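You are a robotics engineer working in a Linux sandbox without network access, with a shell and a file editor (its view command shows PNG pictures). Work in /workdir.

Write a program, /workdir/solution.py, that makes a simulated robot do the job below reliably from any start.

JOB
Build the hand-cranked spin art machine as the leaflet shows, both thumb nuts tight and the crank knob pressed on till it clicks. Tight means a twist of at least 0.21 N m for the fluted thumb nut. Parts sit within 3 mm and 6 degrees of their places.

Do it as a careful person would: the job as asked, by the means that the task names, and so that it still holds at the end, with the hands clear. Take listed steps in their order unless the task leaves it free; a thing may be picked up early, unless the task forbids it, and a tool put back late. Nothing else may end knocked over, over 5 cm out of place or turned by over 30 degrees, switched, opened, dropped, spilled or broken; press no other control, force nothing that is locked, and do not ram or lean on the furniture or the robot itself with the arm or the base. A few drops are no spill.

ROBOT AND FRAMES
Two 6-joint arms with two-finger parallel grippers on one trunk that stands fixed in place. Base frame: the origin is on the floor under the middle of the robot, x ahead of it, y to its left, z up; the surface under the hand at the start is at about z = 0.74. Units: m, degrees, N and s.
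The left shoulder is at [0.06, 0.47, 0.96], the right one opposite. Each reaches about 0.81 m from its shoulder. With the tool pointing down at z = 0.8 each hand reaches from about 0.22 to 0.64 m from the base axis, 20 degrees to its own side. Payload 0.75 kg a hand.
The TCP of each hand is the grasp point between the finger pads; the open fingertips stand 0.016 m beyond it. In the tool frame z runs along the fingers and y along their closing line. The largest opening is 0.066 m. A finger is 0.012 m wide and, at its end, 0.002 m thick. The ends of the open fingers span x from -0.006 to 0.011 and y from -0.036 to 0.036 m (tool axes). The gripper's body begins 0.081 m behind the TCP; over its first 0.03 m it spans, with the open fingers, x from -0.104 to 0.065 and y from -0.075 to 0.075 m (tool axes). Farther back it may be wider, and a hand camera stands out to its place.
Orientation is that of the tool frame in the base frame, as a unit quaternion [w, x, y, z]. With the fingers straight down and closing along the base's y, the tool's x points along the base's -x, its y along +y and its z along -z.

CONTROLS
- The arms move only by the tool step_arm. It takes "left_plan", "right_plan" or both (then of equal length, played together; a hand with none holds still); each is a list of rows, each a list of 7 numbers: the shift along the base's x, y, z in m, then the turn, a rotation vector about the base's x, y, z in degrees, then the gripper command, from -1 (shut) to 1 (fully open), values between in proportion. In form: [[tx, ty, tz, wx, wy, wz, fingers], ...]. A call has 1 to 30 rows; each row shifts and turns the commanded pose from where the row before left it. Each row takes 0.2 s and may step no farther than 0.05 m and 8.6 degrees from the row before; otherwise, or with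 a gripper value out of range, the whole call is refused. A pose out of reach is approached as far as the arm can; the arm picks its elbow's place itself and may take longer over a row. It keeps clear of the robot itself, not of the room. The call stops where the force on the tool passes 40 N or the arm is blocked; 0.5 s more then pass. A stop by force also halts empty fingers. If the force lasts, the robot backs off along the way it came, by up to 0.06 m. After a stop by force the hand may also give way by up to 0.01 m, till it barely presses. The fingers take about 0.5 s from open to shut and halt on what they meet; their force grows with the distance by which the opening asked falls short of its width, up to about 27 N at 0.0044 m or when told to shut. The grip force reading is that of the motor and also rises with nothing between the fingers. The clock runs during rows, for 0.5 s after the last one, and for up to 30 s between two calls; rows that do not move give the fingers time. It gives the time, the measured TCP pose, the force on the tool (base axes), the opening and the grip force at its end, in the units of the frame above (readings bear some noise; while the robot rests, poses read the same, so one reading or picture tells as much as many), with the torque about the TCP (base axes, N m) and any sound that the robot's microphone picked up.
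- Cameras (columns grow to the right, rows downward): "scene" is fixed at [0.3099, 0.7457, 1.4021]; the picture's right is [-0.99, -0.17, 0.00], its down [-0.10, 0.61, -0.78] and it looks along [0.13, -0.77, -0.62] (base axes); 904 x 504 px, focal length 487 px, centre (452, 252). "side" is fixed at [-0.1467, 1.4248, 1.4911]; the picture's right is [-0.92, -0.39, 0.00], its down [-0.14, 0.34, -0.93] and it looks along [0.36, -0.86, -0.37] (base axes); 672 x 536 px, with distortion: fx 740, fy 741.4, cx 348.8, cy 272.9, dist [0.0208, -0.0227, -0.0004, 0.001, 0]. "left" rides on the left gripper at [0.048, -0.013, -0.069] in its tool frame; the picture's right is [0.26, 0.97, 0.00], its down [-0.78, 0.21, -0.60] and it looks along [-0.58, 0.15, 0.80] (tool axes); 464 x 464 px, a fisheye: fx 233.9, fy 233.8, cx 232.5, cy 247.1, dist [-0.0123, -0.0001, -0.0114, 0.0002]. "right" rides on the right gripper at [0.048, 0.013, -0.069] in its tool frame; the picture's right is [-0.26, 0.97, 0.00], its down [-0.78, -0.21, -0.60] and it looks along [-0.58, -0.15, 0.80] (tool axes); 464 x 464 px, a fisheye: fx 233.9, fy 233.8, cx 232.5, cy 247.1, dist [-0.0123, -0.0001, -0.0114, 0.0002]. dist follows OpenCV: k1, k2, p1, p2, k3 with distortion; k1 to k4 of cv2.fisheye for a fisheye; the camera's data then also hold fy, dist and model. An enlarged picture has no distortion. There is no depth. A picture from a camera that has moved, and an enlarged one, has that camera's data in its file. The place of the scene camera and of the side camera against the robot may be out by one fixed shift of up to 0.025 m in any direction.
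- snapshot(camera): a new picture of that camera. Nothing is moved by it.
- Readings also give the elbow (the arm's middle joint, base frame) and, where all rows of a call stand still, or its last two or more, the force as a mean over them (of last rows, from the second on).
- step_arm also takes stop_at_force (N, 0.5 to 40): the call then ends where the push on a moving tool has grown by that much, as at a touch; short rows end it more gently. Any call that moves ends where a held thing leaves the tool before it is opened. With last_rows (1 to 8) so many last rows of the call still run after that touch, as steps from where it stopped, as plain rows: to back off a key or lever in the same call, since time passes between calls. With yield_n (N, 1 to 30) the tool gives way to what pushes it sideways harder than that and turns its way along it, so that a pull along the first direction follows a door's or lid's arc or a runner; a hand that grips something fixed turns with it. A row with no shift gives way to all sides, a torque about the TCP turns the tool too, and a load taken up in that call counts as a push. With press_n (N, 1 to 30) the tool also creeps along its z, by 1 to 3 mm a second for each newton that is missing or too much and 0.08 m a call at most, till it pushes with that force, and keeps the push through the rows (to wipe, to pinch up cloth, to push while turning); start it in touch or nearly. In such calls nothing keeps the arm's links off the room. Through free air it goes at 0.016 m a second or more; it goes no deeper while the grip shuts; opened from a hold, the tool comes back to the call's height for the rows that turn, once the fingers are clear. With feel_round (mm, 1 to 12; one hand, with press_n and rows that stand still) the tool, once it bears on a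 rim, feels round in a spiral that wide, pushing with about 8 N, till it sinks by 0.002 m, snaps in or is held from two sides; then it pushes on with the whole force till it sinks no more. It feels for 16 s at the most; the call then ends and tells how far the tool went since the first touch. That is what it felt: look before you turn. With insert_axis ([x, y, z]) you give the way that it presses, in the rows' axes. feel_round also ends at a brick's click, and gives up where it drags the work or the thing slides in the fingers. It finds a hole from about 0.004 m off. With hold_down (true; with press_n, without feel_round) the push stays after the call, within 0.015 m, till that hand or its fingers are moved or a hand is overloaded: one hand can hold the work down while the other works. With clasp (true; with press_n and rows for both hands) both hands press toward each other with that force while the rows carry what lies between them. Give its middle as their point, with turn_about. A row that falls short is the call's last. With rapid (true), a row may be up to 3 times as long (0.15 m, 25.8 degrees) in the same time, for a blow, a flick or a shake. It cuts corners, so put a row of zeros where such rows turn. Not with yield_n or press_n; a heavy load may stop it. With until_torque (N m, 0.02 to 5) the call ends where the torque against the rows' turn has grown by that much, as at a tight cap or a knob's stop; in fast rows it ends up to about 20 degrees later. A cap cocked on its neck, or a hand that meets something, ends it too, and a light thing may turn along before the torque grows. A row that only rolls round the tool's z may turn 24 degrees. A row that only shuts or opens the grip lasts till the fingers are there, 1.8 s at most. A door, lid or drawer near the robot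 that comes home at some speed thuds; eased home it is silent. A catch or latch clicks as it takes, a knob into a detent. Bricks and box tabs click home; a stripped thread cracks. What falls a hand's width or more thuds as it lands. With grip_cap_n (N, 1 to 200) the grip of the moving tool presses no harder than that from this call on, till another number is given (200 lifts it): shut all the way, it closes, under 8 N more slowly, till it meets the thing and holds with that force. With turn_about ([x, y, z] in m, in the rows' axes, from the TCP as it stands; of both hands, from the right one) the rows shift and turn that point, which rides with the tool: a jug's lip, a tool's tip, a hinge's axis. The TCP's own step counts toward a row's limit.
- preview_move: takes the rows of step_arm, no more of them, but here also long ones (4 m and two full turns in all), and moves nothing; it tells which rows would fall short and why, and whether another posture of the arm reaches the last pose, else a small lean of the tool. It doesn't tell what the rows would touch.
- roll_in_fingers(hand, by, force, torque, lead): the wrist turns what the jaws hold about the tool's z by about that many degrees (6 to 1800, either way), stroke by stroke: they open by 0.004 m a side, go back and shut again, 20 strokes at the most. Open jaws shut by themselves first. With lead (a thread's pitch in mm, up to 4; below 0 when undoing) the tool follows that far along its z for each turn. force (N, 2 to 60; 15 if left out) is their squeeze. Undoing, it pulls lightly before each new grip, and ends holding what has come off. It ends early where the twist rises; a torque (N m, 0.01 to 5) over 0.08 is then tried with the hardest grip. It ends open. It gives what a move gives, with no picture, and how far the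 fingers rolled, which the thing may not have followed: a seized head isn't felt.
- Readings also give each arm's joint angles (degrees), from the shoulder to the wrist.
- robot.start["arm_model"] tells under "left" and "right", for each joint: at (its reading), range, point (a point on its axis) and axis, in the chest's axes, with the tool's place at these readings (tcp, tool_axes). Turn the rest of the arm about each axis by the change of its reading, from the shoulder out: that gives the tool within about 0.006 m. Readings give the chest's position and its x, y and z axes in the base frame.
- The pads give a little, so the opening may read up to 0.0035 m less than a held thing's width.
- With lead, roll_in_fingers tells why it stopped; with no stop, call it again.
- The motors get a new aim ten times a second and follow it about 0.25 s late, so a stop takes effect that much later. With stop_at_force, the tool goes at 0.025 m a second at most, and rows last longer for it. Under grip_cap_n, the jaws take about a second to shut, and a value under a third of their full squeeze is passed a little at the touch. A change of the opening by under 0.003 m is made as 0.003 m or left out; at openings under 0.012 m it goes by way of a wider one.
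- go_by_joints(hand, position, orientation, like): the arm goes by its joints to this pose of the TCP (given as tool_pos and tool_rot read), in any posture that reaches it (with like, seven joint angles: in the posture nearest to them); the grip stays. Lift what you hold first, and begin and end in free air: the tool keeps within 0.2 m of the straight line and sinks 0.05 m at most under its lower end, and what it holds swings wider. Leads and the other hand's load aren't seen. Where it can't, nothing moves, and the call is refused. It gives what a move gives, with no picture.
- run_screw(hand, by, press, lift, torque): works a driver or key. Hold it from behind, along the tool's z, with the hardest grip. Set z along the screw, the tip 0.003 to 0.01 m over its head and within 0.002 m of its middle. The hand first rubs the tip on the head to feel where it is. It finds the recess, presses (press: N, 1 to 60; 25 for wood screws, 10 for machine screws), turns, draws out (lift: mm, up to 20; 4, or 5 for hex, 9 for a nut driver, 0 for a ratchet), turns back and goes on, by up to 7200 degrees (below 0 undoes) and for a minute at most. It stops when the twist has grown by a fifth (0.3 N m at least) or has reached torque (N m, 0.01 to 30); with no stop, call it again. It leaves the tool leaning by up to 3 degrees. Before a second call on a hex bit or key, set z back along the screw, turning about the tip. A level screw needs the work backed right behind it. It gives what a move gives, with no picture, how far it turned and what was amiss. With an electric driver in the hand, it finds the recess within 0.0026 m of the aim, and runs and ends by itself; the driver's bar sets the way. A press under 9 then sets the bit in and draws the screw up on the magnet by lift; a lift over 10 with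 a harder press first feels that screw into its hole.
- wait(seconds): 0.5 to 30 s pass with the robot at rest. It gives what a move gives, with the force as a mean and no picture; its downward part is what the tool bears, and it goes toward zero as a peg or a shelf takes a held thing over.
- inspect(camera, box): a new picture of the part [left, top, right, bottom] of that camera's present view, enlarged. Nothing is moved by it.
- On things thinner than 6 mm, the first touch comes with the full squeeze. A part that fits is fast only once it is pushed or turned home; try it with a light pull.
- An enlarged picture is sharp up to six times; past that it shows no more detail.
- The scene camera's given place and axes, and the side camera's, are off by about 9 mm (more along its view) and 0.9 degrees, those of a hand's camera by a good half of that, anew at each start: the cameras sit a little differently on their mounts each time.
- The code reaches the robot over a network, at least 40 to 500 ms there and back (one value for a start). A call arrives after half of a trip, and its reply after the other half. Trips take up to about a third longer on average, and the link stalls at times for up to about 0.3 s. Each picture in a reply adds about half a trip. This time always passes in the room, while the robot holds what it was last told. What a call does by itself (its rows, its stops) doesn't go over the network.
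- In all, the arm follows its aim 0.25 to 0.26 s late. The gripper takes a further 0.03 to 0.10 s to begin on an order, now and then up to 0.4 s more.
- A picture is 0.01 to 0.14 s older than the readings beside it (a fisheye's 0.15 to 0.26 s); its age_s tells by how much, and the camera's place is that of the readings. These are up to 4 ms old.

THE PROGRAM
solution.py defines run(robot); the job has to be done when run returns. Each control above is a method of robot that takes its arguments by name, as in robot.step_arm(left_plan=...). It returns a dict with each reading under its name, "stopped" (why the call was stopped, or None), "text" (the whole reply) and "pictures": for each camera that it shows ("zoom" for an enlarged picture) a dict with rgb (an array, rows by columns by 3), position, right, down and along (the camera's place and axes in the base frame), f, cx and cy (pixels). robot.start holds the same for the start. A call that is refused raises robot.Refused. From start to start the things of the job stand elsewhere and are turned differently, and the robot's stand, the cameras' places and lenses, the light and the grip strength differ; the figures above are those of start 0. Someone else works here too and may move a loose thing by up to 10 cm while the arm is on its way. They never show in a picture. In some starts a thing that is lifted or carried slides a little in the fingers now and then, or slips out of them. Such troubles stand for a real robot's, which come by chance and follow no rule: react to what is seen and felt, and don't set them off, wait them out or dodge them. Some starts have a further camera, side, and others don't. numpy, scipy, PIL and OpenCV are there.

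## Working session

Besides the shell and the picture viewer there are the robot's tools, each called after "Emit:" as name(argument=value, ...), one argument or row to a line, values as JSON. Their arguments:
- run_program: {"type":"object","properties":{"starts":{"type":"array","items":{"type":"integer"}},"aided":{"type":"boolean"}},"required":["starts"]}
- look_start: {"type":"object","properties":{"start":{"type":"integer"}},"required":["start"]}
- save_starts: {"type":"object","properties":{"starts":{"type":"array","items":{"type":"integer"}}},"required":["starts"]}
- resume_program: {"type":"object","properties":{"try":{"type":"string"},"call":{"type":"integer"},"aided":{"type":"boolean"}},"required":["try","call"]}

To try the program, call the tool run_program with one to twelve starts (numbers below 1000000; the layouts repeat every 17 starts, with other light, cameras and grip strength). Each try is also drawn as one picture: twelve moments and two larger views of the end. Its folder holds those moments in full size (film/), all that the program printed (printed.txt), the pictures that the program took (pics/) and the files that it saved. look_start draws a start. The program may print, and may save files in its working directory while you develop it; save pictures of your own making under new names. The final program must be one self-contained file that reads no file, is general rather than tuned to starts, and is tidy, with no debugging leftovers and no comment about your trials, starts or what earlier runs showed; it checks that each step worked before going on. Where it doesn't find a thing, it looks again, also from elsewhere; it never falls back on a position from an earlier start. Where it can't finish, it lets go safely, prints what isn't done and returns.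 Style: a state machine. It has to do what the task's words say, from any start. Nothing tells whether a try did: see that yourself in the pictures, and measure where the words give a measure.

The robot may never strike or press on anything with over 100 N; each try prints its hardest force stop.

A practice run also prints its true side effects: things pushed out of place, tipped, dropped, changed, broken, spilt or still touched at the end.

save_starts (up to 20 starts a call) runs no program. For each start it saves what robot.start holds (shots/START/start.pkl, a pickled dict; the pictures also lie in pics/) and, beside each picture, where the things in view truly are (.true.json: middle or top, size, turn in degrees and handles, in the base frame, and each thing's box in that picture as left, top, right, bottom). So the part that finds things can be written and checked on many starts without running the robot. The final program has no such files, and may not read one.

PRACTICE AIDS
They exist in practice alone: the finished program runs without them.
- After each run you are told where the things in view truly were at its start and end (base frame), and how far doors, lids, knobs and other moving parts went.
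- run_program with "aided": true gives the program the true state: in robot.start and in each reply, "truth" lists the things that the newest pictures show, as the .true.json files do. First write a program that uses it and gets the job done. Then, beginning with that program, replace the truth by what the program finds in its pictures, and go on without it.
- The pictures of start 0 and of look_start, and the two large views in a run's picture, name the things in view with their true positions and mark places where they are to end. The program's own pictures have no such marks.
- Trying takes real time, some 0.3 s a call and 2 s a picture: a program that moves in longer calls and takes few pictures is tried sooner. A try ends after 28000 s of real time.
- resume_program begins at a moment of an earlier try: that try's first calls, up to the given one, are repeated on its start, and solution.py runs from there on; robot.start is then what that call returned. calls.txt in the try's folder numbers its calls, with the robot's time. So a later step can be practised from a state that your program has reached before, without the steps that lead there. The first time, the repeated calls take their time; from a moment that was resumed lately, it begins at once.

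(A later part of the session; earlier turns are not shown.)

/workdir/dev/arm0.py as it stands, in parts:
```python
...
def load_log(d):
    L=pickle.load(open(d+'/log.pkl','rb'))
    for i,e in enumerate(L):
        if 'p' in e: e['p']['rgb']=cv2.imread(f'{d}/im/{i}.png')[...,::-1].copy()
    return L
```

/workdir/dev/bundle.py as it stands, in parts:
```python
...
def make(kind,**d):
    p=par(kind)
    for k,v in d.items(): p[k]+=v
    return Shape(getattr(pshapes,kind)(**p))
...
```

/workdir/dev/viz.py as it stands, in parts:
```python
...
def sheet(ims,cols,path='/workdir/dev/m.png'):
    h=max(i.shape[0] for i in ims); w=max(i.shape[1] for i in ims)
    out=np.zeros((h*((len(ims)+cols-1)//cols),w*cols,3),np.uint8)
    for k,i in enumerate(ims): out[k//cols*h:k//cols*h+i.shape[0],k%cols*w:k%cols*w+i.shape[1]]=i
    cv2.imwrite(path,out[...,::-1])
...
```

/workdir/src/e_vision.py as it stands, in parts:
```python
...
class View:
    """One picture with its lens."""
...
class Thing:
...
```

```bash
cd /workdir; cat dev/pshapes.py dev/bundle.py dev/viz.py dev/arm0.py; cat dev/params.json | tr -d ' \n'; echo; cat dev/t7.py dev/t6.py
```

```text
from viz import *
def teeth(colour,n,z0,z1,root,tip,w0,w1,ch,phase=0):
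    out=[]
    for k in range(n):
        R=rot_z(phase+360*k/n)
        c=[(r,s*w/2,z) for r,w in((root-.6,w0),(tip,w1)) for s in(-1,1) for z in(z0+ch,z1-ch)]+[(r,0,z) for r in(root-.6,tip) for z in (z0,z1)]
        out.append(Solid(colour,Hull(np.array(c)@R.T)))
    return out
def base(L=360,W=140,H=12,hx=-161,hy=52,hr=20,hri=16,hh=27,s0=-160,s1=160,top=75,p0=-55,p1=12.5,p2=85,ph=42,pr=3,sr=4,c=1,hc=.7,z0=0.5):
    s=[Solid('slate',block(z0,H-c,L,W)),Solid('slate',block(H-c,H,L,W,taper=c))]
    for col,y in (('teal',hy),('pink',-hy)): s+=turned(col,[(H,hr),(hh-hc,hr),(hh,hr-hc)],[(H,hri),(hh-hc,hri),(hh,hri+hc)],(hx,y))
    for x in(s0,s1): s+=turned('steel',[(H,sr),(top-2,sr),(top,sr-1.2)],at=(x,0))
    for x in(p0,p1,p2): s+=turned('steel',[(H,pr),(ph-1.2,pr),(ph,pr-1.2)],at=(x,0))
    return s
def bush(R=10,H=8,r=3.3,c=.5,ci=1.1): return turned('brass',[(0,R-c),(c,R),(H-c,R),(H,R-c)],[(0,r+ci),(ci,r),(H-ci,r),(H,r+ci)])
def pillar(R=9,H=41,r=4.4,c=.5,ci=.8): return turned('steel',[(0,R-c),(c,R),(H-c,R),(H,R-c)],[(0,r+ci),(ci,r),(H-ci,r),(H,r+ci)])
def square(col,z0,z1,a,c): return [Solid(col,block(z0,z1-c,a,a)),Solid(col,block(z1-c,z1,a,a,taper=c))]
def crank(root=52,tip=57.5,T=8,w0=3.6,w1=1.2,ch=2,hr=11,hz=31,sr=8,sz=42,a=11,H=54,c=1.2):
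    return turned('orange',[(0,root),(T,root),(T,hr),(hz,hr),(hz,sr),(sz,sr)])+square('orange',sz,H,a,c)+teeth('orange',44,0,T,root,tip,w0,w1,ch)
def double(root=47,tip=52.5,z0=9,z1=17,w0=3.6,w1=1.2,ch=2,hr=11,H=31,r=3.3):
    return turned('green',[(z0,root),(z1,root),(z1,hr),(H,hr)],[(z0,r),(H,r)])+turned(None,[(0,20),(z0,20)])+teeth('green',40,z0,z1,root,tip,w0,w1,ch)
def spindle(root=14.5,tip=20,z0=9,z1=17,w0=3.4,w1=1.3,ch=1.5,fr=14,hr=11,hz=31,sr=8,sz=58,a=11,H=70,c=1.2):
    return turned('yellow',[(0,fr),(z0,fr),(z0,root),(z1,root),(z1,hr),(hz,hr),(hz,sr),(sz,sr)])+square('yellow',sz,H,a,c)+teeth('yellow',14,z0,z1,root,tip,w0,w1,ch)
def bridge(L=352,W=45,T=8,s0=-160,s1=160,hr=4.7,bx=-55,cx=85,cr=8.7,br=14,H=20,c=1.5):
    return [Solid('white',block(0,T,L,W),*[Cone(0,T,r,at=(x,0)) for x,r in((s0,hr),(s1,hr),(bx,cr),(cx,cr))])]+turned('white',[(T,br),(H-c,br),(H,br-c)],[(T,cr),(H,cr)],(bx,0))
def bottle(col,R=15,z1=56,z2=66,r2=9,cr=8.5,z3=76,n0=3.6,n1=2,H=88):
    return turned(col,[(0,R-1),(1,R),(z1,R),(z2,r2)])+turned('white',[(z2,cr),(z3,cr),(z3,n0),(H,n1)])
def teal(R=15,z1=56,z2=66,r2=9,cr=8.5,z3=76,n0=3.6,n1=2,H=88): return bottle('teal',R,z1,z2,r2,cr,z3,n0,n1,H)
def pink(R=15,z1=56,z2=66,r2=9,cr=8.5,z3=76,n0=3.6,n1=2,H=88): return bottle('pink',R,z1,z2,r2,cr,z3,n0,n1,H)
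def bowl(R=82,H=52,r=78.5,F=4,sr=18,si=14.4,sh=12,c=1):
    return turned('blue',[(0,R),(H-c,R),(H,R-c)],[(0,si),(F,si),(F,r),(H,r)])+turned('blue',[(F,sr),(sh,sr)],[(F,si),(sh,si)])
def cradle(L=110,W=58,z0=14,z1=17,H=24,tx=4,ty=3,g=40,hr=18):
    s=turned('purple',[(0,hr),(z0,hr)])+[Solid('purple',block(z0,z1,L,W))]
    for a in(-1,1):
        s.append(Solid('purple',block(z1,H,tx,W,(a*(L-tx)/2,0))))
        for b in(-1,1): s.append(Solid('purple',block(z1,H,(L-g)/2-tx,ty,(a*(L+g-2*tx)/4,b*(W-ty)/2))))
    return s
def canvas(L=100,W=50,H=16,c=.7): return [Solid('white',block(0,H-c,L,W)),Solid('white',block(H-c,H,L,W,taper=c))]
def ring(R=87,z1=11,H=16,Rt=84,r=67,zi=10,ri=83): return turned('red',[(0,R),(z1,R),(H,Rt)],[(0,ri),(zi,ri),(zi,r),(H,r)])
def nut(R=15,d=1.6,z0=5,H=18,cr=9,ir=5.7,r=3.8,c=.8,w=2.4):
    def octa(rad,ph,z): return [(rad*np.cos(a),rad*np.sin(a),z) for a in np.radians(ph+np.arange(8)*45)]
    s=turned('black',[(0,cr),(z0,cr)])+[Solid('black',Cone(z0,H,R-d),Cone(z0,H,ir))]+turned('brass',[(z0,ir),(H,ir)],[(z0,r),(H,r)])
    for k in range(8):
        pts=[(x,y*sg,z) for x,y,z in((R-d-1.6,5,z0),(R-d-1.6,5,H),(R,w/2,z0+c),(R,w/2,H-c),(R-c,w/2,H),(R-c,w/2,z0)) for sg in(-1,1)]
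        s.append(Solid('black',Hull(np.array(pts)@rot_z(45*k).T)))
    return s
def arm(R=12,H=12,a=11.6,w=17,T=7,px=34,pr=3,ph=24):
    return [Solid('orange',Cone(0,H,R),block(0,H,a,a)),Solid('orange',block(0,T,px-7,w,(px/2+3.5,0))),Solid('orange',Cone(0,T,w/2,at=(px,0)))]+turned('steel',[(T,pr),(ph-.8,pr),(ph,pr-.8)],at=(px,0))
def knob(r0=11,r1=10.5,z1=17,R=12.8,z2=26,r3=11.6,z3=30.5,r4=6,H=34):
    return turned('black',[(0,r0),(z1,r1),(z2,R),(z3,r3),(H,r4)],[(0,3.2),(z1,3.2)])
def finger(tn=4.3,tf=-4.3,t=.5,kx=12.5,ky=2.5,ko=14,fx=-18,fy=2.5,fo=14,kox=12,fox=-17,sg=1):
    z=-20
    tip=[(tn,0,16),(tf,0,16),(tn,t,16),(tf,t,16),(kx,ky,z),(kox,ko,z),(fx,fy,z),(fox,fo,z)]
    up=[(kx,ky,z),(kox,ko,z),(fx,fy,z),(fox,fo,z),(17,4,-38),(16.5,24,-36),(-30,6.5,-54),(-29,26,-54),(-20,6,-72),(-20,26,-72),(15,7,-72),(15,26,-72)]
    bulge=[(x,y,z) for x,z,y0 in((15,-36,4),(21,-39,4.5),(24.5,-44,5),(24.5,-52,6),(17,-59,7)) for y in(y0,26)]
    m=np.array([1,sg,1])
    return [Solid('black',Hull(tip*m)),Solid(None,Hull(up*m)),Solid(None,Hull(bulge*m))]
def fingerA(tn=4.3,tf=-4.3,t=.5,kx=12.5,ky=2.5,ko=14,fx=-18,fy=2.5,fo=14,kox=12,fox=-17): return finger(tn,tf,t,kx,ky,ko,fx,fy,fo,kox,fox,-1)
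BODY=Shape([Solid(None,block(-125,-70,50,150,(-5,0)))])
from pshapes import *
import pshapes, inspect, json, os
PF='/workdir/dev/params.json'
def defaults(kind): return {k:v.default for k,v in inspect.signature(getattr(pshapes,kind)).parameters.items() if k!='sg'}
PAR=json.load(open(PF)) if os.path.exists(PF) else {}
ALIAS={'fingerA':'finger','pink':'teal'}
def par(kind): return {**defaults(kind),**PAR.get(ALIAS.get(kind,kind),{})}
def make(kind,**d):
    p=par(kind)
    for k,v in d.items(): p[k]+=v
    return Shape(getattr(pshapes,kind)(**p))
def save(): json.dump(PAR,open(PF,'w'))
class Cam:
    def __init__(s,T,root): s.pose=T; s.free=Freedom(root,T[:3,3],camera=True) if root is not None else None
def bundle(looks,frees,free_params,widths,sigma=1.5,most=260,show=True):
    """looks: (views,Cam,subjects,things); frees: Freedoms of things; free_params: {kind:[names]}"""
    cams=list({id(l[1]):l[1] for l in looks if l[1].free}.values())
    F=[c.free for c in cams]+frees; idx={}; n=0
    for f in F: idx[id(f)]=slice(n,n+len(f.value)); n+=len(f.value)
    PK=[(k,p) for k,ps in free_params.items() for p in ps]; p0=n; n+=len(PK); pv=np.zeros(len(PK))
    kinds={t.name for l in looks for t in l[3] if hasattr(pshapes,t.name)}
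    for width in widths:
        S={k:make(k) for k in kinds}; eps=.004
        D={k:[(j,make(k,**{p:eps})) for j,(kk,p) in enumerate(PK) if kk==ALIAS.get(k,k)] for k in kinds}
        rows=[]
        for views,cam,subj,things in looks:
            for t in things: t.shape=S.get(t.name,t.shape)
            for v in views:
                e=Edges(v,cam.pose,subj,things,most=most)
                if not len(e.points): continue
                e.search(3+2.5*width); J=np.zeros((len(e.points),n),np.float32)
                for f in ([cam.free] if cam.free else [])+[f for f in frees if any(t in subj for t in f.things)]: J[:,idx[id(f)]]=f.columns(e,subj)
                for k,t in enumerate(subj):
                    own=np.flatnonzero(e.owner==k)
                    if not len(own): continue
                    le=apply(inv(t.pose),cam.pose[:3,3]); step=max(5*np.linalg.norm(t.shape.centre-le)/v.f[0],t.shape.radius/50); loc=apply(inv(t.pose),e.points[own])
                    for j,sh in D.get(t.name,[]):
                        o=sh.outline(le,step)[:,:3]; d,i=spatial.cKDTree(o).query(loc,k=3); d=d*1e3
                        pick=np.where((d[:,1]<4*eps)&(d[:,0]<.01*eps),0,0); dd=(o[i[:,0]]-loc)*(d[:,0]<6*eps)[:,None]
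                        J[own,p0+j]=((dd@t.pose[:3,:3].T)*e.gain[own]).sum(1)/eps*sigma
                b=np.argsort(-e.score,axis=1)[:,:5]; cols=np.flatnonzero(np.abs(J).max(0)>0)
                rows.append((J[:,cols].astype(float),cols,np.take_along_axis(e.score,b,1),np.take_along_axis(e.offset,b,1),np.where(e.border,1,.5)))
        val=np.concatenate([f.value for f in F]+[pv]); step=np.zeros(n)
        for w in np.geomspace(width,max(width/2,.6),7):
            A=np.eye(n); g=-val-step; tot=0;cnt=0;sq=0;sw=0
            for J,c,sc,off,tr in rows:
                miss=off-(J@step[c])[:,None]; near=sc*np.exp(-.5*(miss/w)**2); wt=near/(near.sum(1,keepdims=True)+.15)*tr[:,None]/(1.3*w)**2
                A[np.ix_(c,c)]+=J.T@(J*wt.sum(1)[:,None]); g[c]+=J.T@(wt*miss).sum(1); tot+=np.minimum(2*near.max(1),1).sum(); cnt+=len(J); sq+=(wt*miss**2).sum(); sw+=wt.sum()
            step+=np.linalg.solve(A,g)
        for c in cams: c.pose=c.free.advance(step[idx[id(c.free)]])@c.pose
        for f in frees: f.advance(step[idx[id(f)]])
        pv+=step[p0:]
        for (k,p),s in zip(PK,step[p0:]): PAR.setdefault(k,{})[p]=par(k)[p]+s*sigma
        if show: print('w',width,'support',round(tot/cnt,3),cnt,'rms',round((sq/sw)**.5,3))
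    sd=np.sqrt(np.diag(np.linalg.inv(A)))[p0:]*sigma
    for k in free_params: print(k,', '.join(f'{p}={PAR[k][p]:.2f}'+('?' if s>.15 else '') for (kk,p),s in zip(PK,sd) if kk==k))
    S={k:make(k) for k in kinds}
    for l in looks:
        for t in l[3]: t.shape=S.get(t.name,t.shape)
import sys; sys.path.insert(0,'/workdir/src'); sys.path.insert(0,'/workdir/dev')
from e_vision import *
from arm0 import load_log
import pickle
np.set_printoptions(precision=2,suppress=True,linewidth=200)
def overlay(view,camera,subjects,things,scale=2,gamma=.8,box=None,spacing=3):
    im=(255*(np.clip(view.rgb,0,255)/255)**gamma).astype(np.uint8)
    im=cv2.resize(im,None,fx=scale,fy=scale,interpolation=cv2.INTER_CUBIC)
    e=Edges(view,camera,subjects,things,spacing=spacing,most=2000)
    if len(e.points):
        e.search(3); m=(e.score*np.exp(-.5*(e.offset/1.0)**2)).max(1)
        for p,k in zip(e.pixels,m):
            q=((p+.5)*scale-.5)*16
            cv2.circle(im,(int(q[0]),int(q[1])),16,(0,255,0) if k>.3 else (255,0,255),-1,cv2.LINE_AA,4)
    return im
def sheet(ims,cols,path='/workdir/dev/m.png'):
    h=max(i.shape[0] for i in ims); w=max(i.shape[1] for i in ims)
    out=np.zeros((h*((len(ims)+cols-1)//cols),w*cols,3),np.uint8)
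    for k,i in enumerate(ims): out[k//cols*h:k//cols*h+i.shape[0],k%cols*w:k%cols*w+i.shape[1]]=i
    cv2.imwrite(path,out[...,::-1])
def truth(L):
    tr=L[0]['r']['truth']; return tr['things'] if isinstance(tr,dict) else tr
def tpose(t): return pose(rot_z(t['yaw']),(*t['centre'][:2],t['foot_top_z'][0]))
import sys; sys.path.insert(0,'/workdir/src')
from b_kin import *
import pickle, time
BAND=np.array([.2,.95,.5,.12,.3,.3])
def read_q(r,side):
    q=np.delete(r[side+'_joint angles'],2).astype(float); R=quat_matrix(r[side+'_tool_rot'])
    T,P,A=forward(side,q); J=jacobian(side,q)
    Je=np.radians(np.cross(A,P[2]-P).T); Je[:,2:]=0
    M=np.vstack([np.eye(6)/.035,J[:3]/1e-4,Je/3e-4,J[3:]/7e-4])
    b=np.r_[np.zeros(6),(r[side+'_tool_pos']-T[:3,3])/1e-4,(r[side+'_elbow']-P[2])/3e-4,rotvec(R@T[:3,:3].T)/7e-4]
    return q+np.linalg.lstsq(M,b,rcond=None)[0]
class Arm:
    def __init__(s,robot,side,log):
        s.robot,s.side,s.log=robot,side,log; s.grip=1.0
        s.q=read_q(robot.start,side); s.cmd=forward(side,s.q)[0]
    @property
    def T(s): return forward(s.side,s.q)[0]
    def send(s,poses,tag=None,**k):
        for i in range(0,len(poses),30):
            rows=[]
            for P in poses[i:i+30]:
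                rows.append([*map(float,P[:3,3]-s.cmd[:3,3]),*map(float,np.degrees(rotvec(P[:3,:3]@s.cmd[:3,:3].T))),float(s.grip)]); s.cmd=P
            r=s.robot.step_arm(**{s.side+'_plan':rows},**k); s.q=read_q(r,s.side); r.pop('truth',None)
            s.log.append(dict(kind='move',side=s.side,r=r,cmd=s.cmd,q=s.q,tag=tag,path=poses[i:i+30]))
            if r['stopped']: print(r['stopped'])
        return r
    def path(s,qg):
        q0=inverse(s.side,s.cmd); n=1
        while True:
            P=[forward(s.side,q0+(qg-q0)*k/n)[0] for k in range(n+1)]
            if all(np.linalg.norm(a[:3,3]-b[:3,3])<.04 and np.linalg.norm(rotvec(a@inv(b)))<.14 for a,b in zip(P,P[1:])): return P[1:]
            n+=1
    def go(s,T,fine=0):
        qd=inverse(s.side,T)
        s.send(s.path(qd+np.sign(qd-s.q)*BAND),('go',qd))
        for i in range(fine):
            s.send(s.path(inverse(s.side,s.cmd)+qd-s.q),('fine',qd))
    def snap(s,tag=None,box=None):
        r=s.robot.inspect(camera=s.side,box=box) if box else s.robot.snapshot(camera=s.side)
        p=r['pictures']['zoom' if box else s.side]
        s.log.append(dict(kind='pic',side=s.side,p=p,q=s.q,tag=tag,box=box,grip=s.grip,truth=r.get('truth')))
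        return p
def proj(p,X):
    d=np.atleast_2d(X)-p['position']; c=np.c_[d@p['right'],d@p['down'],d@p['along']]
    if p.get('model')=='fisheye':
        r=np.hypot(c[:,0],c[:,1]); th=np.arctan2(r,c[:,2]); return c[:,:2]*(th/r*p['f'])[:,None]+[p['cx'],p['cy']]
    return c[:,:2]/c[:,2:]*p['f']+[p['cx'],p['cy']]
import os
def save_log(log):
    os.makedirs('im',exist_ok=True)
    for i,e in enumerate(log):
        if 'p' in e: cv2.imwrite(f'im/{i}.png',e['p'].pop('rgb')[...,::-1])
    pickle.dump(log,open('log.pkl','wb'))
def load_log(d):
    L=pickle.load(open(d+'/log.pkl','rb'))
    for i,e in enumerate(L):
        if 'p' in e: e['p']['rgb']=cv2.imread(f'{d}/im/{i}.png')[...,::-1].copy()
    return L
{"finger":{"tn":5.709543460302793,"t":1.652683721059384,"kx":12.634647973174152,"ky":3.8164545783003647,"ko":17.7543347566252,"fx":-16.596959198542034,"fy":3.361954816018852,"kox":12.84473887394739},"double":{"root":46.93771762869031,"z0":9.467795436279445,"z1":17.133443746658884,"w0":6.127018201356994,"w1":1.2953947342637786,"hr":10.883565976357122,"r":3.243256700459916},"spindle":{"root":14.390243368530435,"tip":20.19828945147298,"z0":9.095006016658923,"z1":17.274534711062238,"w0":4.743471423067135,"w1":1.051815787838013,"fr":12.729761752603991,"hr":10.895768537971207,"hz":30.80869568644511,"sr":7.919707991524555,"sz":57.474735905753036,"a":10.28773755027075},"pillar":{"R":8.922206421254867,"r":4.378161357246013},"nut":{"R":14.624701462383662,"z0":3.4952550898721975,"H":17.25580064064491,"cr":8.31079936349865,"ir":5.927696760415026,"r":3.7949997135696143},"bridge":{"L":352.4592870874012,"W":45.172342865360925,"T":7.97078355622937,"s0":-158.10745806376906,"s1":158.16795848791435,"hr":4.631966864821616,"bx":-56.0231495322292,"cx":85.11286738617405,"cr":8.63419976680827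,"br":13.90552153903221,"c":1.4617007027394986},"base":{"L":362.57358968802276,"W":142.73574950298905,"H":18.658742371426502,"hx":-159.482212617701,"hy":49.84347244678423,"hr":20.45508061307787,"hri":15.721596185310466,"hh":32.5442529445743,"s0":-159.4412352498195,"s1":156.2104132729978,"top":76.44568381469075,"p0":-57.56502578747335,"p1":10.368662670755748,"p2":83.25963709474715,"ph":46.57811770342282},"teal":{"R":14.853623219967362,"z1":55.40827477979428,"z2":63.807681438110905,"r2":10.036015340891323,"cr":9.396861208959349,"z3":73.78769902709323,"n0":2.768984668746423,"n1":2.6393235260202625},"canvas":{"L":99.47446541280152,"W":49.52622292419429,"H":15.284928810840213},"ring":{"R":86.69873021694404,"z1":12.752268246093657,"Rt":82.84444635117649,"r":67.04550013746349,"zi":8.56549401498332},"knob":{"r0":10.857368893577053,"r1":10.78558070024414,"z1":17.4532953816302,"R":12.405483751062052,"z2":25.86639335148369,"r3":12.297795175615875,"z3":29.85036472081208,"r4":6.000000000081959,"H":34.00000000008196},"bush":{"R":9.851975917361198,"r":3.4922759625623283},"cradle":{"L":109.40474202628413,"W":57.38551753800436,"z0":13.692356114499635,"z1":17.329056641160083,"tx":3.5519596691587925,"ty":2.490433061320895,"g":36.85263207377924,"hr":17.837850906091678},"crank":{"root":51.924043321896676,"T":8.0980929725368,"w0":5.892411637862224,"w1":1.385996686100704,"hr":10.831719147176914,"hz":30.78860275964129,"sr":7.899664542718707,"sz":41.61797711573258,"a":11.04412127677453},"arm":{"R":13.211419263430011,"H":11.324243268777906,"a":12.124071263779202,"w":16.750939597716496,"T":7.213859760494445,"px":38.50508279202577,"pr":3.937136686590596,"ph":24.837086537661996},"bowl":{"R":81.87278607119173,"r":78.40041318450177,"F":6.307665194836208,"sr":18.121759456084973,"si":14.554015214228192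,"sh":11.898417018259178}}
from bundle import *
W=pickle.load(open('dev/W.pkl','rb'))
kinds={n for w in W.values() for n,_ in w['things']}; S={k:make(k) for k in kinds}
FA,FB=make('fingerA'),make('finger')
def hand(H,o): return [Thing('-',FA,H@shift(y=-o/2)),Thing('-',FB,H@shift(y=o/2)),Thing('-',BODY,H)]
for st,w in W.items():
    L=load_log(f'runs/008_start{st}'); T=[Thing(n,S[n],P) for n,P in w['things']]; w['cams']={}; w['mount']={}
    for side in SIDES:
        E=[e for e in L if e['kind']=='pic' and e['side']==side and e['tag'][0]=='fingers']
        V=[View(e['p']) for e in E[:2]]; H=pose(rot([np.pi,0,0]),(0,0,0.9)); C=inv(forward(side,E[0]['q'])[0])@V[0].given
        fr=Freedom(spread(6,.5),(H@C)[:3,3],camera=True); f=hand(H,.066)
        cam=Fit(V[:1],H@C,f[:2],f,[fr],rounds=5).camera; cam=Fit(V,cam,f[:2],f,[fr],coarse=False).camera; C=inv(H)@cam; w['mount'][side]=C
        out=[]
        for i,e in enumerate(L):
            if e['kind']!='pic' or e['side']!=side or e['tag'][0]=='fingers' or e['box']: continue
            v=View(e['p']); H=forward(side,e['q'])[0]; cam=H@C
            sub=[t for t in T if t.name in('base','bowl','ring','bridge','cradle','crank','double','canvas')]
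            for sp in ((8,2.2),(6,1.5),(3,.7)):
                f=Fit([v],cam,sub,T+hand(cam@inv(C),.066),[Freedom(spread(*sp),(cam@inv(C)@shift(z=-.15))[:3,3],camera=True)],rounds=4); cam=f.camera
            sup=sum(a*b for a,b in f.support.values())/max(1,sum(b for a,b in f.support.values()))
            D=inv(H)@cam@inv(C); out.append(sup)
            if sup>.6: w['cams'][i]=cam
        print(st,side,np.array(out))
pickle.dump(W,open('dev/W.pkl','wb'))
from bundle import *
W=pickle.load(open('dev/W.pkl','rb'))
kinds={n for w in W.values() for n,_ in w['things']}; S={k:make(k) for k in kinds}
looks=[];frees=[];keep={}
for st,w in W.items():
    L=load_log(f'runs/008_start{st}'); T=[Thing(n,S[n],P) for n,P in w['things']]
    V=[View(e['p']) for e in L if e['kind']=='scene' and e['tag']=='tile']
    cam=Cam(w['scene'],spread(9,.8)); looks.append((V,cam,T,T)); keep[st]=(T,cam)
    for t in T: frees.append(Freedom(spread([1,1,0],[0,0,2]) if t.name!='knob' else spread(2,3),t.pose[:3,3],[t]))
fp={k:list(defaults(k)) for k in kinds if k!='pink'}
for k,ps in dict(base=['z0','c','hc','pr','sr'],bush=['c','ci','H'],pillar=['c','ci','H'],crank=['c','ch','H','tip'],double=['ch','H','tip'],spindle=['c','ch','H'],nut=['c','w','d'],canvas=['c'],bowl=['c','H'],ring=['H','ri'],cradle=['H'],teal=['H'],bridge=['H']).items():
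    fp[k]=[p for p in fp[k] if p not in ps]
bundle(looks,frees,fp,[8,6,4,3,2,1.5],sigma=1.5)
save()
for st,(T,cam) in keep.items(): W[st].update(things=[(t.name,t.pose) for t in T],scene=cam.pose)
pickle.dump(W,open('dev/W.pkl','wb'))
```

```bash
cd /workdir; cat solution.py; cat dev/t4.py dev/t5.py; ls runs/008_start5 | head; cat shots/5/pics/*scene*.true.json 2>/dev/null | head -c 1500; ls shots/5 shots/5/pics
```

```text
import sys; sys.path.insert(0,'/workdir/dev')
from arm0 import *
def run(robot):
    log=[dict(kind='start',r=robot.start)]
    tr=robot.start['truth']
    tr=tr['things'] if isinstance(tr,dict) else tr
    base=[t for t in tr if t['name']=='spin art base'][0]
    five=abs(base['centre'][0]-.474)<.002
    arms={s:Arm(robot,s,log) for s in SIDES}
    rng=np.random.default_rng(int(base['centre'][0]*1000))
    def park(s): arms[s].go(pose(tool_rotation(20*SIDES[s]),(0.33,0.6*SIDES[s],1.03)))
    for s in SIDES: park(s)
    sc=robot.snapshot(camera='scene')['pictures']['scene']; log.append(dict(kind='scene',p=sc,tag='full'))
    for u in (0,226,452,678):
        for v in (0,126,252,378):
            log.append(dict(kind='scene',p=robot.inspect(camera='scene',box=[u,v,u+226,v+126])['pictures']['zoom'],tag='tile'))
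    pts=[(t['name'],np.array(t['centre']),max(t['size'])) for t in tr]
    if five:
        pts+=[('knob',np.array([.321,.211,.75]),.04),('arm',np.array([.543,.241,.75]),.06),('nut',np.array([.316,-.106,.75]),.03),('nut',np.array([.313,-.05,.75]),.03)]
        pts+=[('stud',np.array([.47,.145,.78]),.09),('stud',np.array([.48,-.165,.78]),.07),('pin',np.array([.477,-.095,.77]),.04),('boss',np.array([.606,.04,.75]),.06),('hole',np.array([.606,-.13,.75]),.12)]
    for s,a in arms.items():
        n=0; a.grip=1
        while n<(16 if five else 34):
            p=np.array(base['centre'])+[rng.uniform(-.2,.03),rng.uniform(-.05,.2)*SIDES[s],0]; p[2]=rng.uniform(.87,.95)
            hd=np.degrees(np.arctan2(*(base['centre']-p)[1::-1]))*.7+rng.uniform(-50,50)
            if five and n>12: p[1]+=.1*SIDES[s]
            T=pose(tool_rotation(hd,rng.uniform(-10,30)),p); q=inverse(s,T)
            if q[2]<33 or (q<JOINT_LOW+5).any() or (q>JOINT_HIGH-3).any(): continue
            n+=1; a.go(T); a.snap('rand')
            if n%8==0:
                for d in ([0,.004,0],[0,-.004,0],[.004,0,0],[-.004,0,0]):
                    a.go(shift(*d)@T); a.snap('small')
        for n,c,size in pts if five else []:
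            if c[1]*SIDES[s]<0 or size>.3: continue
            hd=np.degrees(np.arctan2(*(c-shoulder(s))[1::-1]))
            for kind,opts in (('top',[(l,d,z,12) for z in(.865,.9) for l in (5,12,20,28) for d in (0,20,-20)]),('low',[(l,d,.87,30) for l in (38,30,22) for d in (0,30,-30,60,-60,90,-90)])):
                for lean,dh,z,off in opts:
                    if size>.1 and kind=='top': z+=.04
                    R=tool_rotation(hd+dh,lean); cam=R@[0.048,-0.013*SIDES[s],-0.069]; d=R@unit([-np.sin(np.radians(off)),.15*SIDES[s]*off/30,np.cos(np.radians(off))])
                    dist=(z+cam[2]-c[2])/-d[2]; T=pose(R,c-d*dist-cam); q=inverse(s,T)
                    if q[2]<33 or q[2]>140 or abs(q[0])>100 or q[4]<20 or T[0,3]<.2 or (q<JOINT_LOW+5).any() or (q>JOINT_HIGH-3).any(): continue
                    a.go(T); p=a.snap((n,kind)); u,v=proj(p,c)[0]; h=max(38,size*.6/dist*234+18)
                    a.snap((n,kind),[int(max(u-h,0)),int(max(v-h,0)),int(u+h),int(v+h)])
                    break
        park(s)
        a.go(pose(tool_rotation(30*SIDES[s],-10),(0.42,0.66*SIDES[s],0.87)))
        for g in (1,0.4,-0.3,-1):
            a.grip=g; a.send([a.cmd]*4); a.snap(('fingers',g)); a.snap(('fingers',g),[132,110,332,310])
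        a.go(pose(tool_rotation(0,0),(0.38,0.4*SIDES[s],0.92)))
        for hd in (0,90):
            a.grip=.3; a.go(pose(tool_rotation(hd*-SIDES[s],0),(0.38,0.15*SIDES[s],0.9)))
            u,v=proj(robot.start['pictures']['scene'],a.T[:3,3]+[0,0,.08])[0]
            log.append(dict(kind='scene',p=robot.inspect(camera='scene',box=[int(max(u-170,0)),int(max(v-100,0)),int(u+170),int(v+100)])['pictures']['zoom'],tag='hand',q=a.q,side=s))
        park(s)
    save_log(log)
from bundle import *
looks=[];frees=[];info=[]
H=pose(rot([np.pi,0,0]),(0,0,0.9))
FA,FB=make('fingerA'),make('finger')
def fing(o): return [Thing('fingerA',FA,H@shift(y=-o/2)),Thing('finger',FB,H@shift(y=o/2))]
FG={g:fing(o) for g,o in((1,.066),(.4,.046),(-.3,.023),(-1,0.0))}
for g in(.4,-.3,-1): 
    for t in FG[g]: frees.append(Freedom(spread([0,1,0],0)[:,1:2],t.pose[:3,3],[t]))
for st in (5,1,11,9):
  L=load_log(f'runs/008_start{st}')
  for side in SIDES:
    E=[(i,e) for i,e in enumerate(L) if e['kind']=='pic' and e['side']==side and e['tag'][0]=='fingers']
    v=View(E[0][1]['p']); T=forward(side,E[0][1]['q'])[0]; C=inv(T)@v.given; cam=Cam(H@C,spread(6,.5))
    f=FG[1]; cam.pose=Fit([v],cam.pose,f,f,[cam.free],rounds=5).camera; info.append((st,side,cam,C))
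    for i,e in E: looks.append(([View(e['p'])],cam,FG[e['tag'][1]],FG[e['tag'][1]]))
bundle(looks,frees,{'finger':['tn','t','kx','ky','ko','fx','fy','kox']},[3,2,1.5,1,1])
print([f.value[0].round(2) for f in frees])
for st,side,cam,C in info: print(st,side,((inv(H)@cam.pose)[:3,3]-C[:3,3])*1000,np.degrees(rotvec(inv(H)@cam.pose@inv(C))))
save()
from bundle import *
KIND={'spin art base':'base','brass bush':'bush','crank gear':'crank','double gear':'double','spindle gear':'spindle','spacer pillar':'pillar','bridge bar':'bridge','spin paint bottle':'teal','splash bowl':'bowl','canvas cradle':'cradle','mini canvas':'canvas','guard ring':'ring'}
S={k:make(k) for k in list(KIND.values())+['pink','nut','arm','knob']}
W={}
for st in (5,1,11,9):
    L=load_log(f'runs/008_start{st}')
    T=[Thing(KIND[t['name']],S[KIND[t['name']]],tpose(t)) for t in truth(L)]
    V=[View(e['p']) for e in L if e['kind']=='scene' and e['tag'] in('full','tile')]
    big=[t for t in T if t.name in('base','bowl','ring','bridge','cradle','crank','double')]
    cam=Fit(V[:1],V[0].given,big,T,[Freedom(spread(9,.8),V[0].given[:3,3],camera=True)],rounds=5).camera
    for t in T:
        if t.name=='teal':
            u,v=V[0].project(apply(inv(cam),[t.pose[:3,3]+[0,0,.052]]))[0].round().astype(int); c=V[0].rgb[v,u]
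            if c[0]>c[1]: t.name='pink'; t.shape=S['pink']
    W[st]=dict(things=[(t.name,t.pose) for t in T],scene=cam)
    if st==5:
        e=cam[:3,3]
        for n,uv,z in(('knob',(523.4,340.4),.752),('arm',(395.8,328.8),.746),('nut',(546.6,237),.75),('nut',(545,252),.75)):
            d=cam[:3,:3]@V[0].rays([uv])[0]; p=e+d*(z-e[2])/d[2]; print(n,p*1000)
            best=None
            for yaw in range(0,45 if n=='nut' else 360,10):
                R=rot_z(yaw)
                P=pose(R,[p[0],p[1],.74])@(shift(-.016) if n=='arm' else shift(z=.012)@pose(rot([0,1.53,0]))@shift(z=-.017) if n=='knob' else np.eye(4))
                t=Thing(n,S[n],P); f=Fit(V[1:],cam,[t],T+[t],[Freedom(spread([2,2,0],[0,0,4]),p,[t])])
                if best is None or f.support[t][0]>best[0]: best=(f.support[t][0],t,yaw)
            print(best[0],best[2]); T.append(best[1]); W[st]['things'].append((n,best[1].pose))
pickle.dump(W,open('dev/W.pkl','wb'))
calls.txt
film
film.png
im
log.pkl
pics
printed.txt
solution.py
{"time_s": 0.0, "things": [{"name": "spin art base", "centre": [0.474, -0.011, 0.777], "size": [0.36, 0.144, 0.075], "yaw": -88.0, "tilt": 0, "foot_top_z": [0.74, 0.815], "box": [409, 188, 511, 317]}, {"name": "brass bush", "centre": [0.355, 0.011, 0.744], "size": [0.02, 0.019, 0.008], "yaw": 89.0, "tilt": 0, "foot_top_z": [0.74, 0.748], "box": [516, 264, 526, 273]}, {"name": "brass bush", "centre": [0.392, 0.235, 0.744], "size": [0.02, 0.019, 0.008], "yaw": -23.0, "tilt": 0, "foot_top_z": [0.74, 0.748], "box": [474, 340, 486, 352]}, {"name": "brass bush", "centre": [0.348, -0.183, 0.744], "size": [0.02, 0.019, 0.008], "yaw": -168.0, "tilt": 0, "foot_top_z": [0.74, 0.748], "box": [532, 215, 540, 222]}, {"name": "crank gear", "centre": [0.618, -0.28, 0.767], "size": [0.115, 0.115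, 0.054], "yaw": -74.0, "tilt": 0, "foot_top_z": [0.74, 0.794], "box": [414, 167, 458, 197]}, {"name": "double gear", "centre": [0.48, -0.498, 0.755], "size": [0.105, 0.105, 0.031], "yaw": 85.0, "tilt": 0, "foot_top_z": [0.74, 0.771]}, {"name": "spindle gear", "centre": [0.376, -0.505, 0.775], "size": [0.04, 0.04, 0.07], "yaw": -138.0, "tilt": 0, "foot_top_z": [0.74, 0.81], "box": [535, 134, 545, 160]}, {"name": "spacer pillar", "centre": [0.288, -0.286, 0.76], "size": [0.018, 0.017, 0.041], "yaw": 117.0, "tilt": 0, "foot_top_z": [0.74, 0.781], "box": [562, 184, 571, 202]}, {"name": "spacer pillar", "centre": [0.309, 0.02, 0.76], "size": [0.018, 0.017, 0.041], "yaw": -116.0, "tilt": 0, "foot_top_z": [0shots/5:
pics
start.pkl

shots/5/pics:
000_left.json
000_left.png
000_left.true.json
000_right.json
000_right.png
000_right.true.json
000_scene.json
000_scene.png
000_scene.true.json
000_side.json
000_side.png
000_side.true.json
```

View /workdir/start0/pics/000_scene.png

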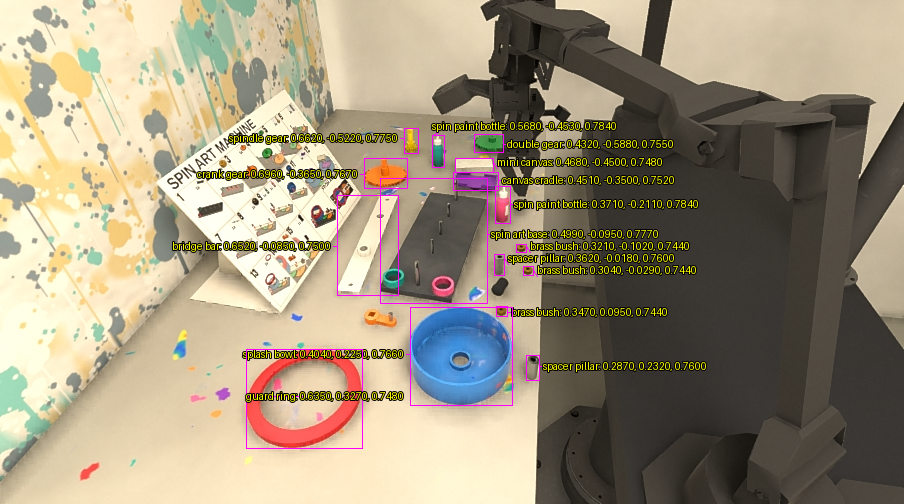

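View /workdir/dev/leaf.png

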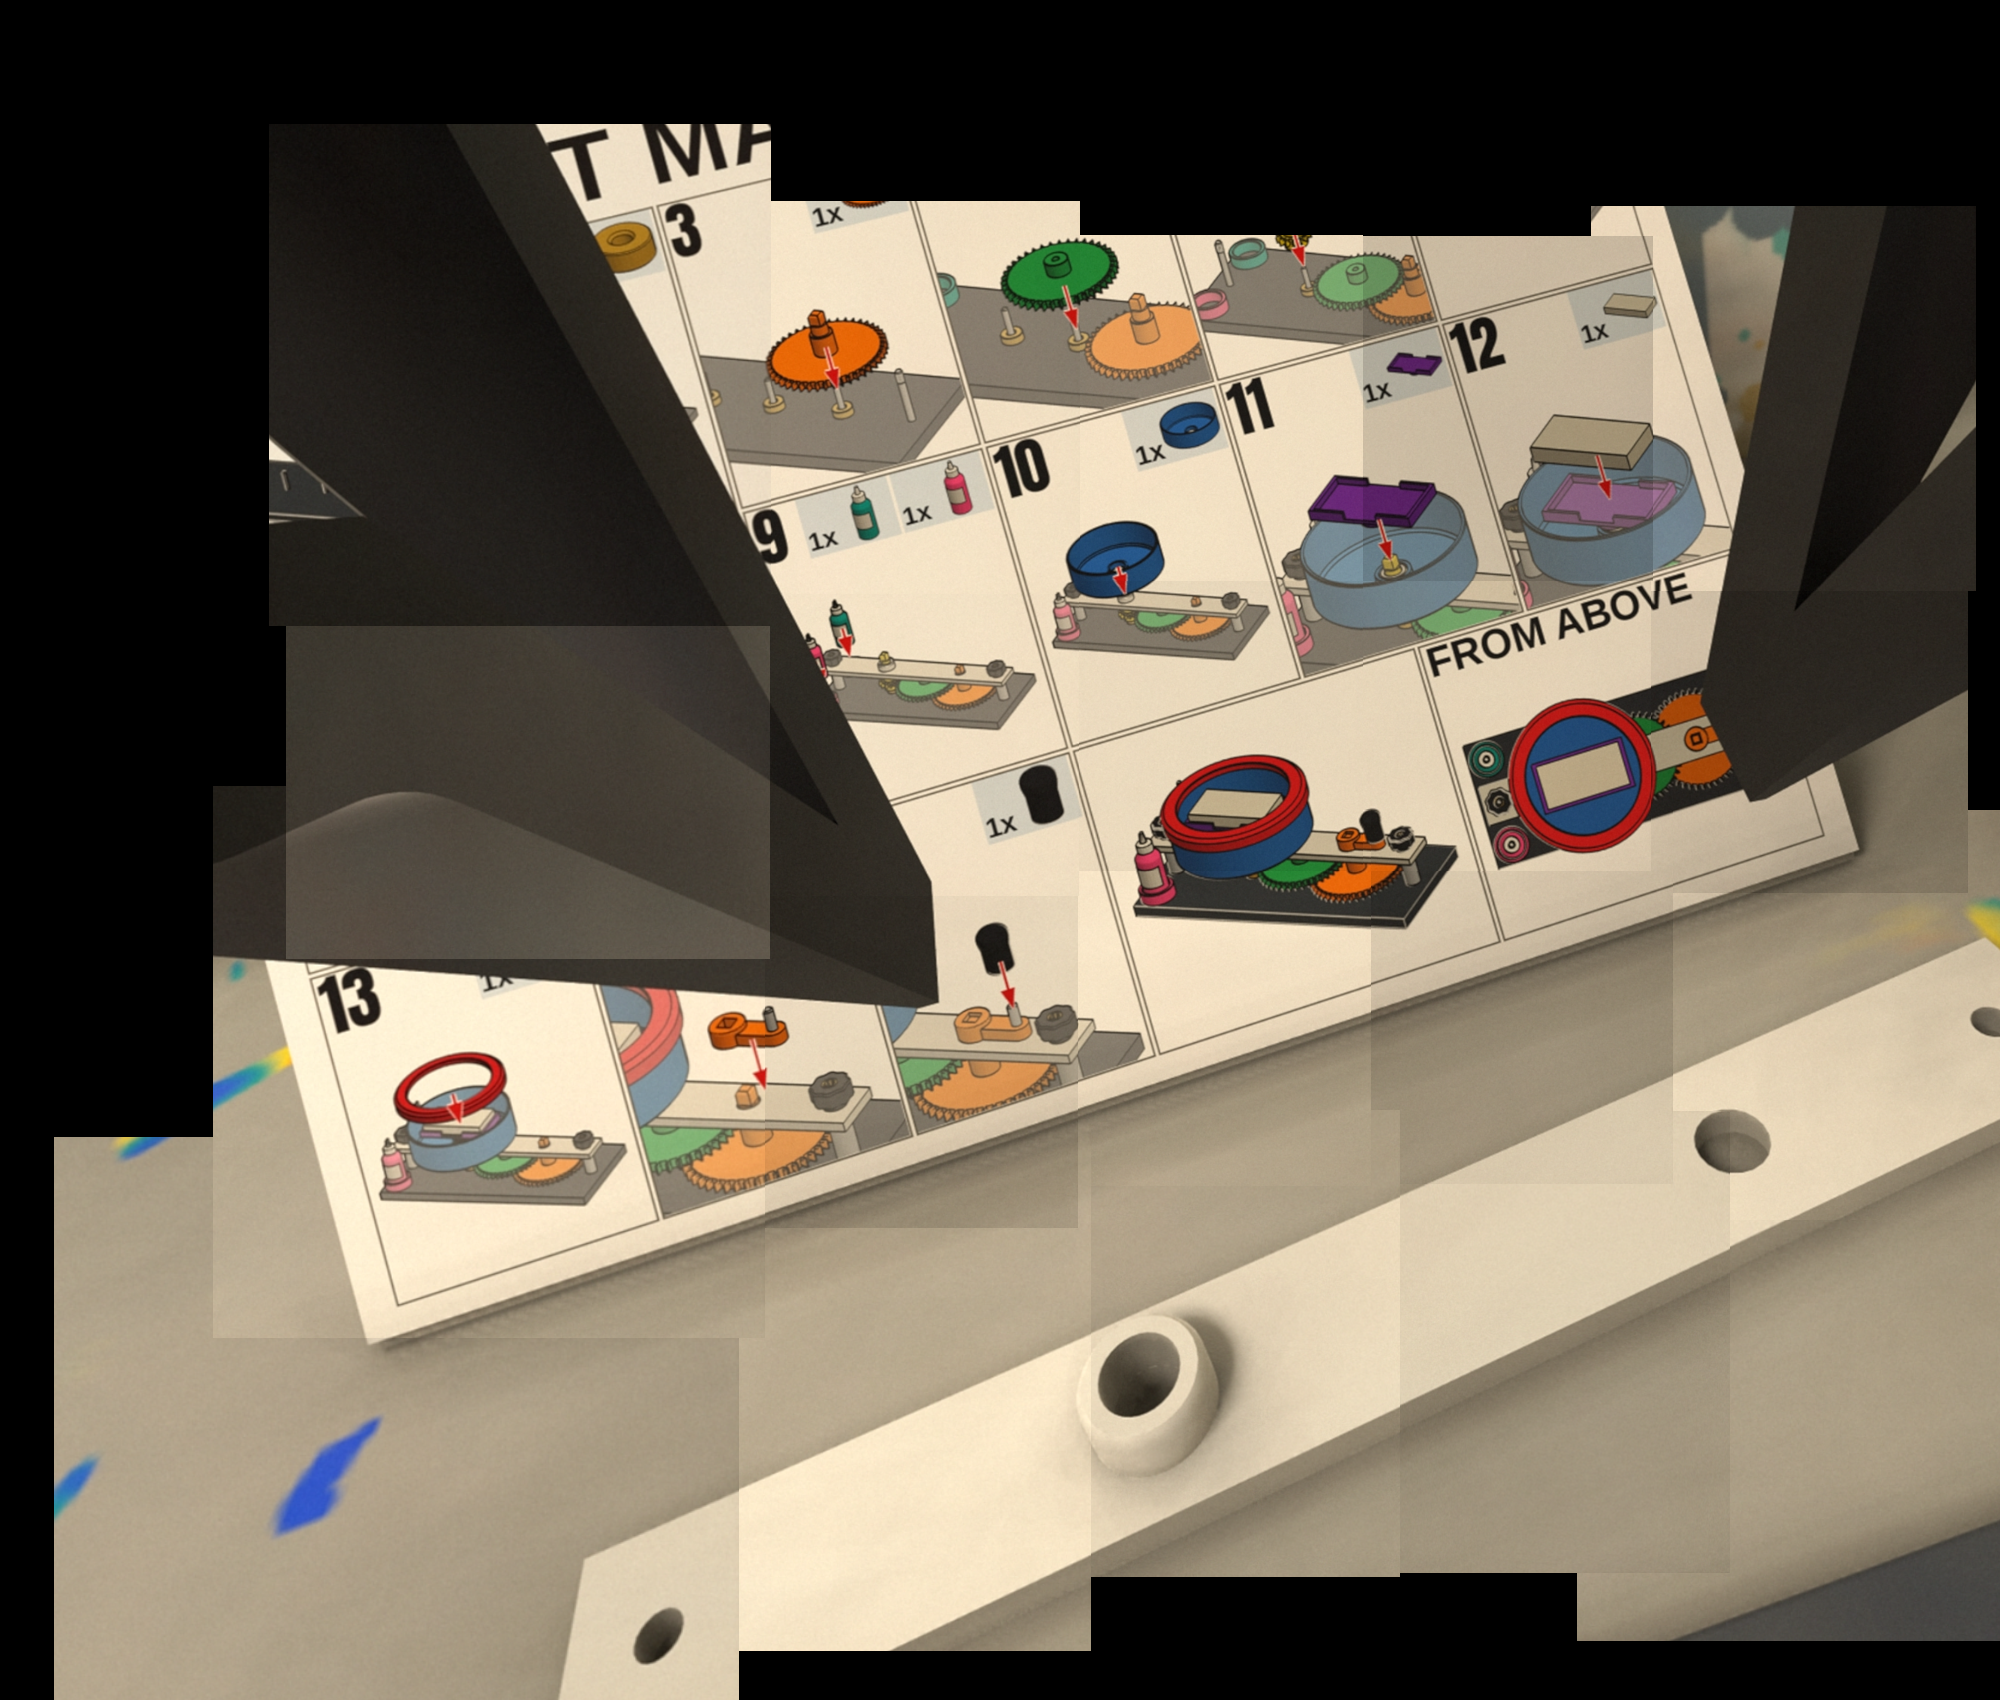

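```bash
cd /workdir; cat > dev/t8.py <<'E'
from bundle import *
W=pickle.load(open('dev/W.pkl','rb'))
kinds={n for w in W.values() for n,_ in w['things']}; S={k:make(k) for k in kinds}
w=W[5]; L=load_log('runs/008_start5'); T=[Thing(n,S[n],P) for n,P in w['things']]
ims=[]
for i,e in enumerate(L):
    if e['kind']=='pic' and e['box'] and e['tag'][0]!='fingers':
        print(i,e['side'],e['tag'],i-1 in w['cams'],end=' | ')
        if e['tag'][0] in('stud','pin','nut','arm','knob'):
            v=View(e['p']); ims.append((255*(v.rgb/255)**.6).astype(np.uint8))
sheet(ims,4)
E
python dev/t8.py
```

```text
70 left ('brass bush', 'top') True | 73 left ('brass bush', 'low') True | 76 left ('brass bush', 'top') True | 79 left ('brass bush', 'low') True | 82 left ('spacer pillar', 'top') True | 85 left ('spacer pillar', 'low') True | 88 left ('splash bowl', 'top') True | 91 left ('splash bowl', 'low') True | 94 left ('guard ring', 'top') True | 97 left ('guard ring', 'low') True | 100 left ('knob', 'top') True | 103 left ('knob', 'low') True | 106 left ('arm', 'top') True | 109 left ('arm', 'low') True | 112 left ('stud', 'top') True | 115 left ('stud', 'low') True | 118 left ('boss', 'top') True | 121 left ('boss', 'low') True | 192 right ('brass bush', 'top') True | 195 right ('brass bush', 'low') True | 198 right ('crank gear', 'top') True | 201 right ('crank gear', 'low') True | 204 right ('double gear', 'top') True | 207 right ('double gear', 'low') True | 210 right ('spindle gear', 'top') True | 213 right ('spindle gear', 'low') True | 216 right ('spacer pillar', 'top') True | 219 right ('spacer pillar', 'low') True | 222 right ('spin paint bottle', 'top') True | 225 right ('spin paint bottle', 'low') True | 228 right ('spin paint bottle', 'top') True | 231 right ('spin paint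 bottle', 'low') True | 234 right ('canvas cradle', 'top') True | 237 right ('canvas cradle', 'low') True | 240 right ('mini canvas', 'top') True | 243 right ('mini canvas', 'low') True | 246 right ('nut', 'top') True | 249 right ('nut', 'low') True | 252 right ('nut', 'top') True | 255 right ('nut', 'low') True | 258 right ('stud', 'top') True | 261 right ('stud', 'low') True | 264 right ('pin', 'top') True | 267 right ('pin', 'low') True | 270 right ('hole', 'top') True | 273 right ('hole', 'low') True | 
```

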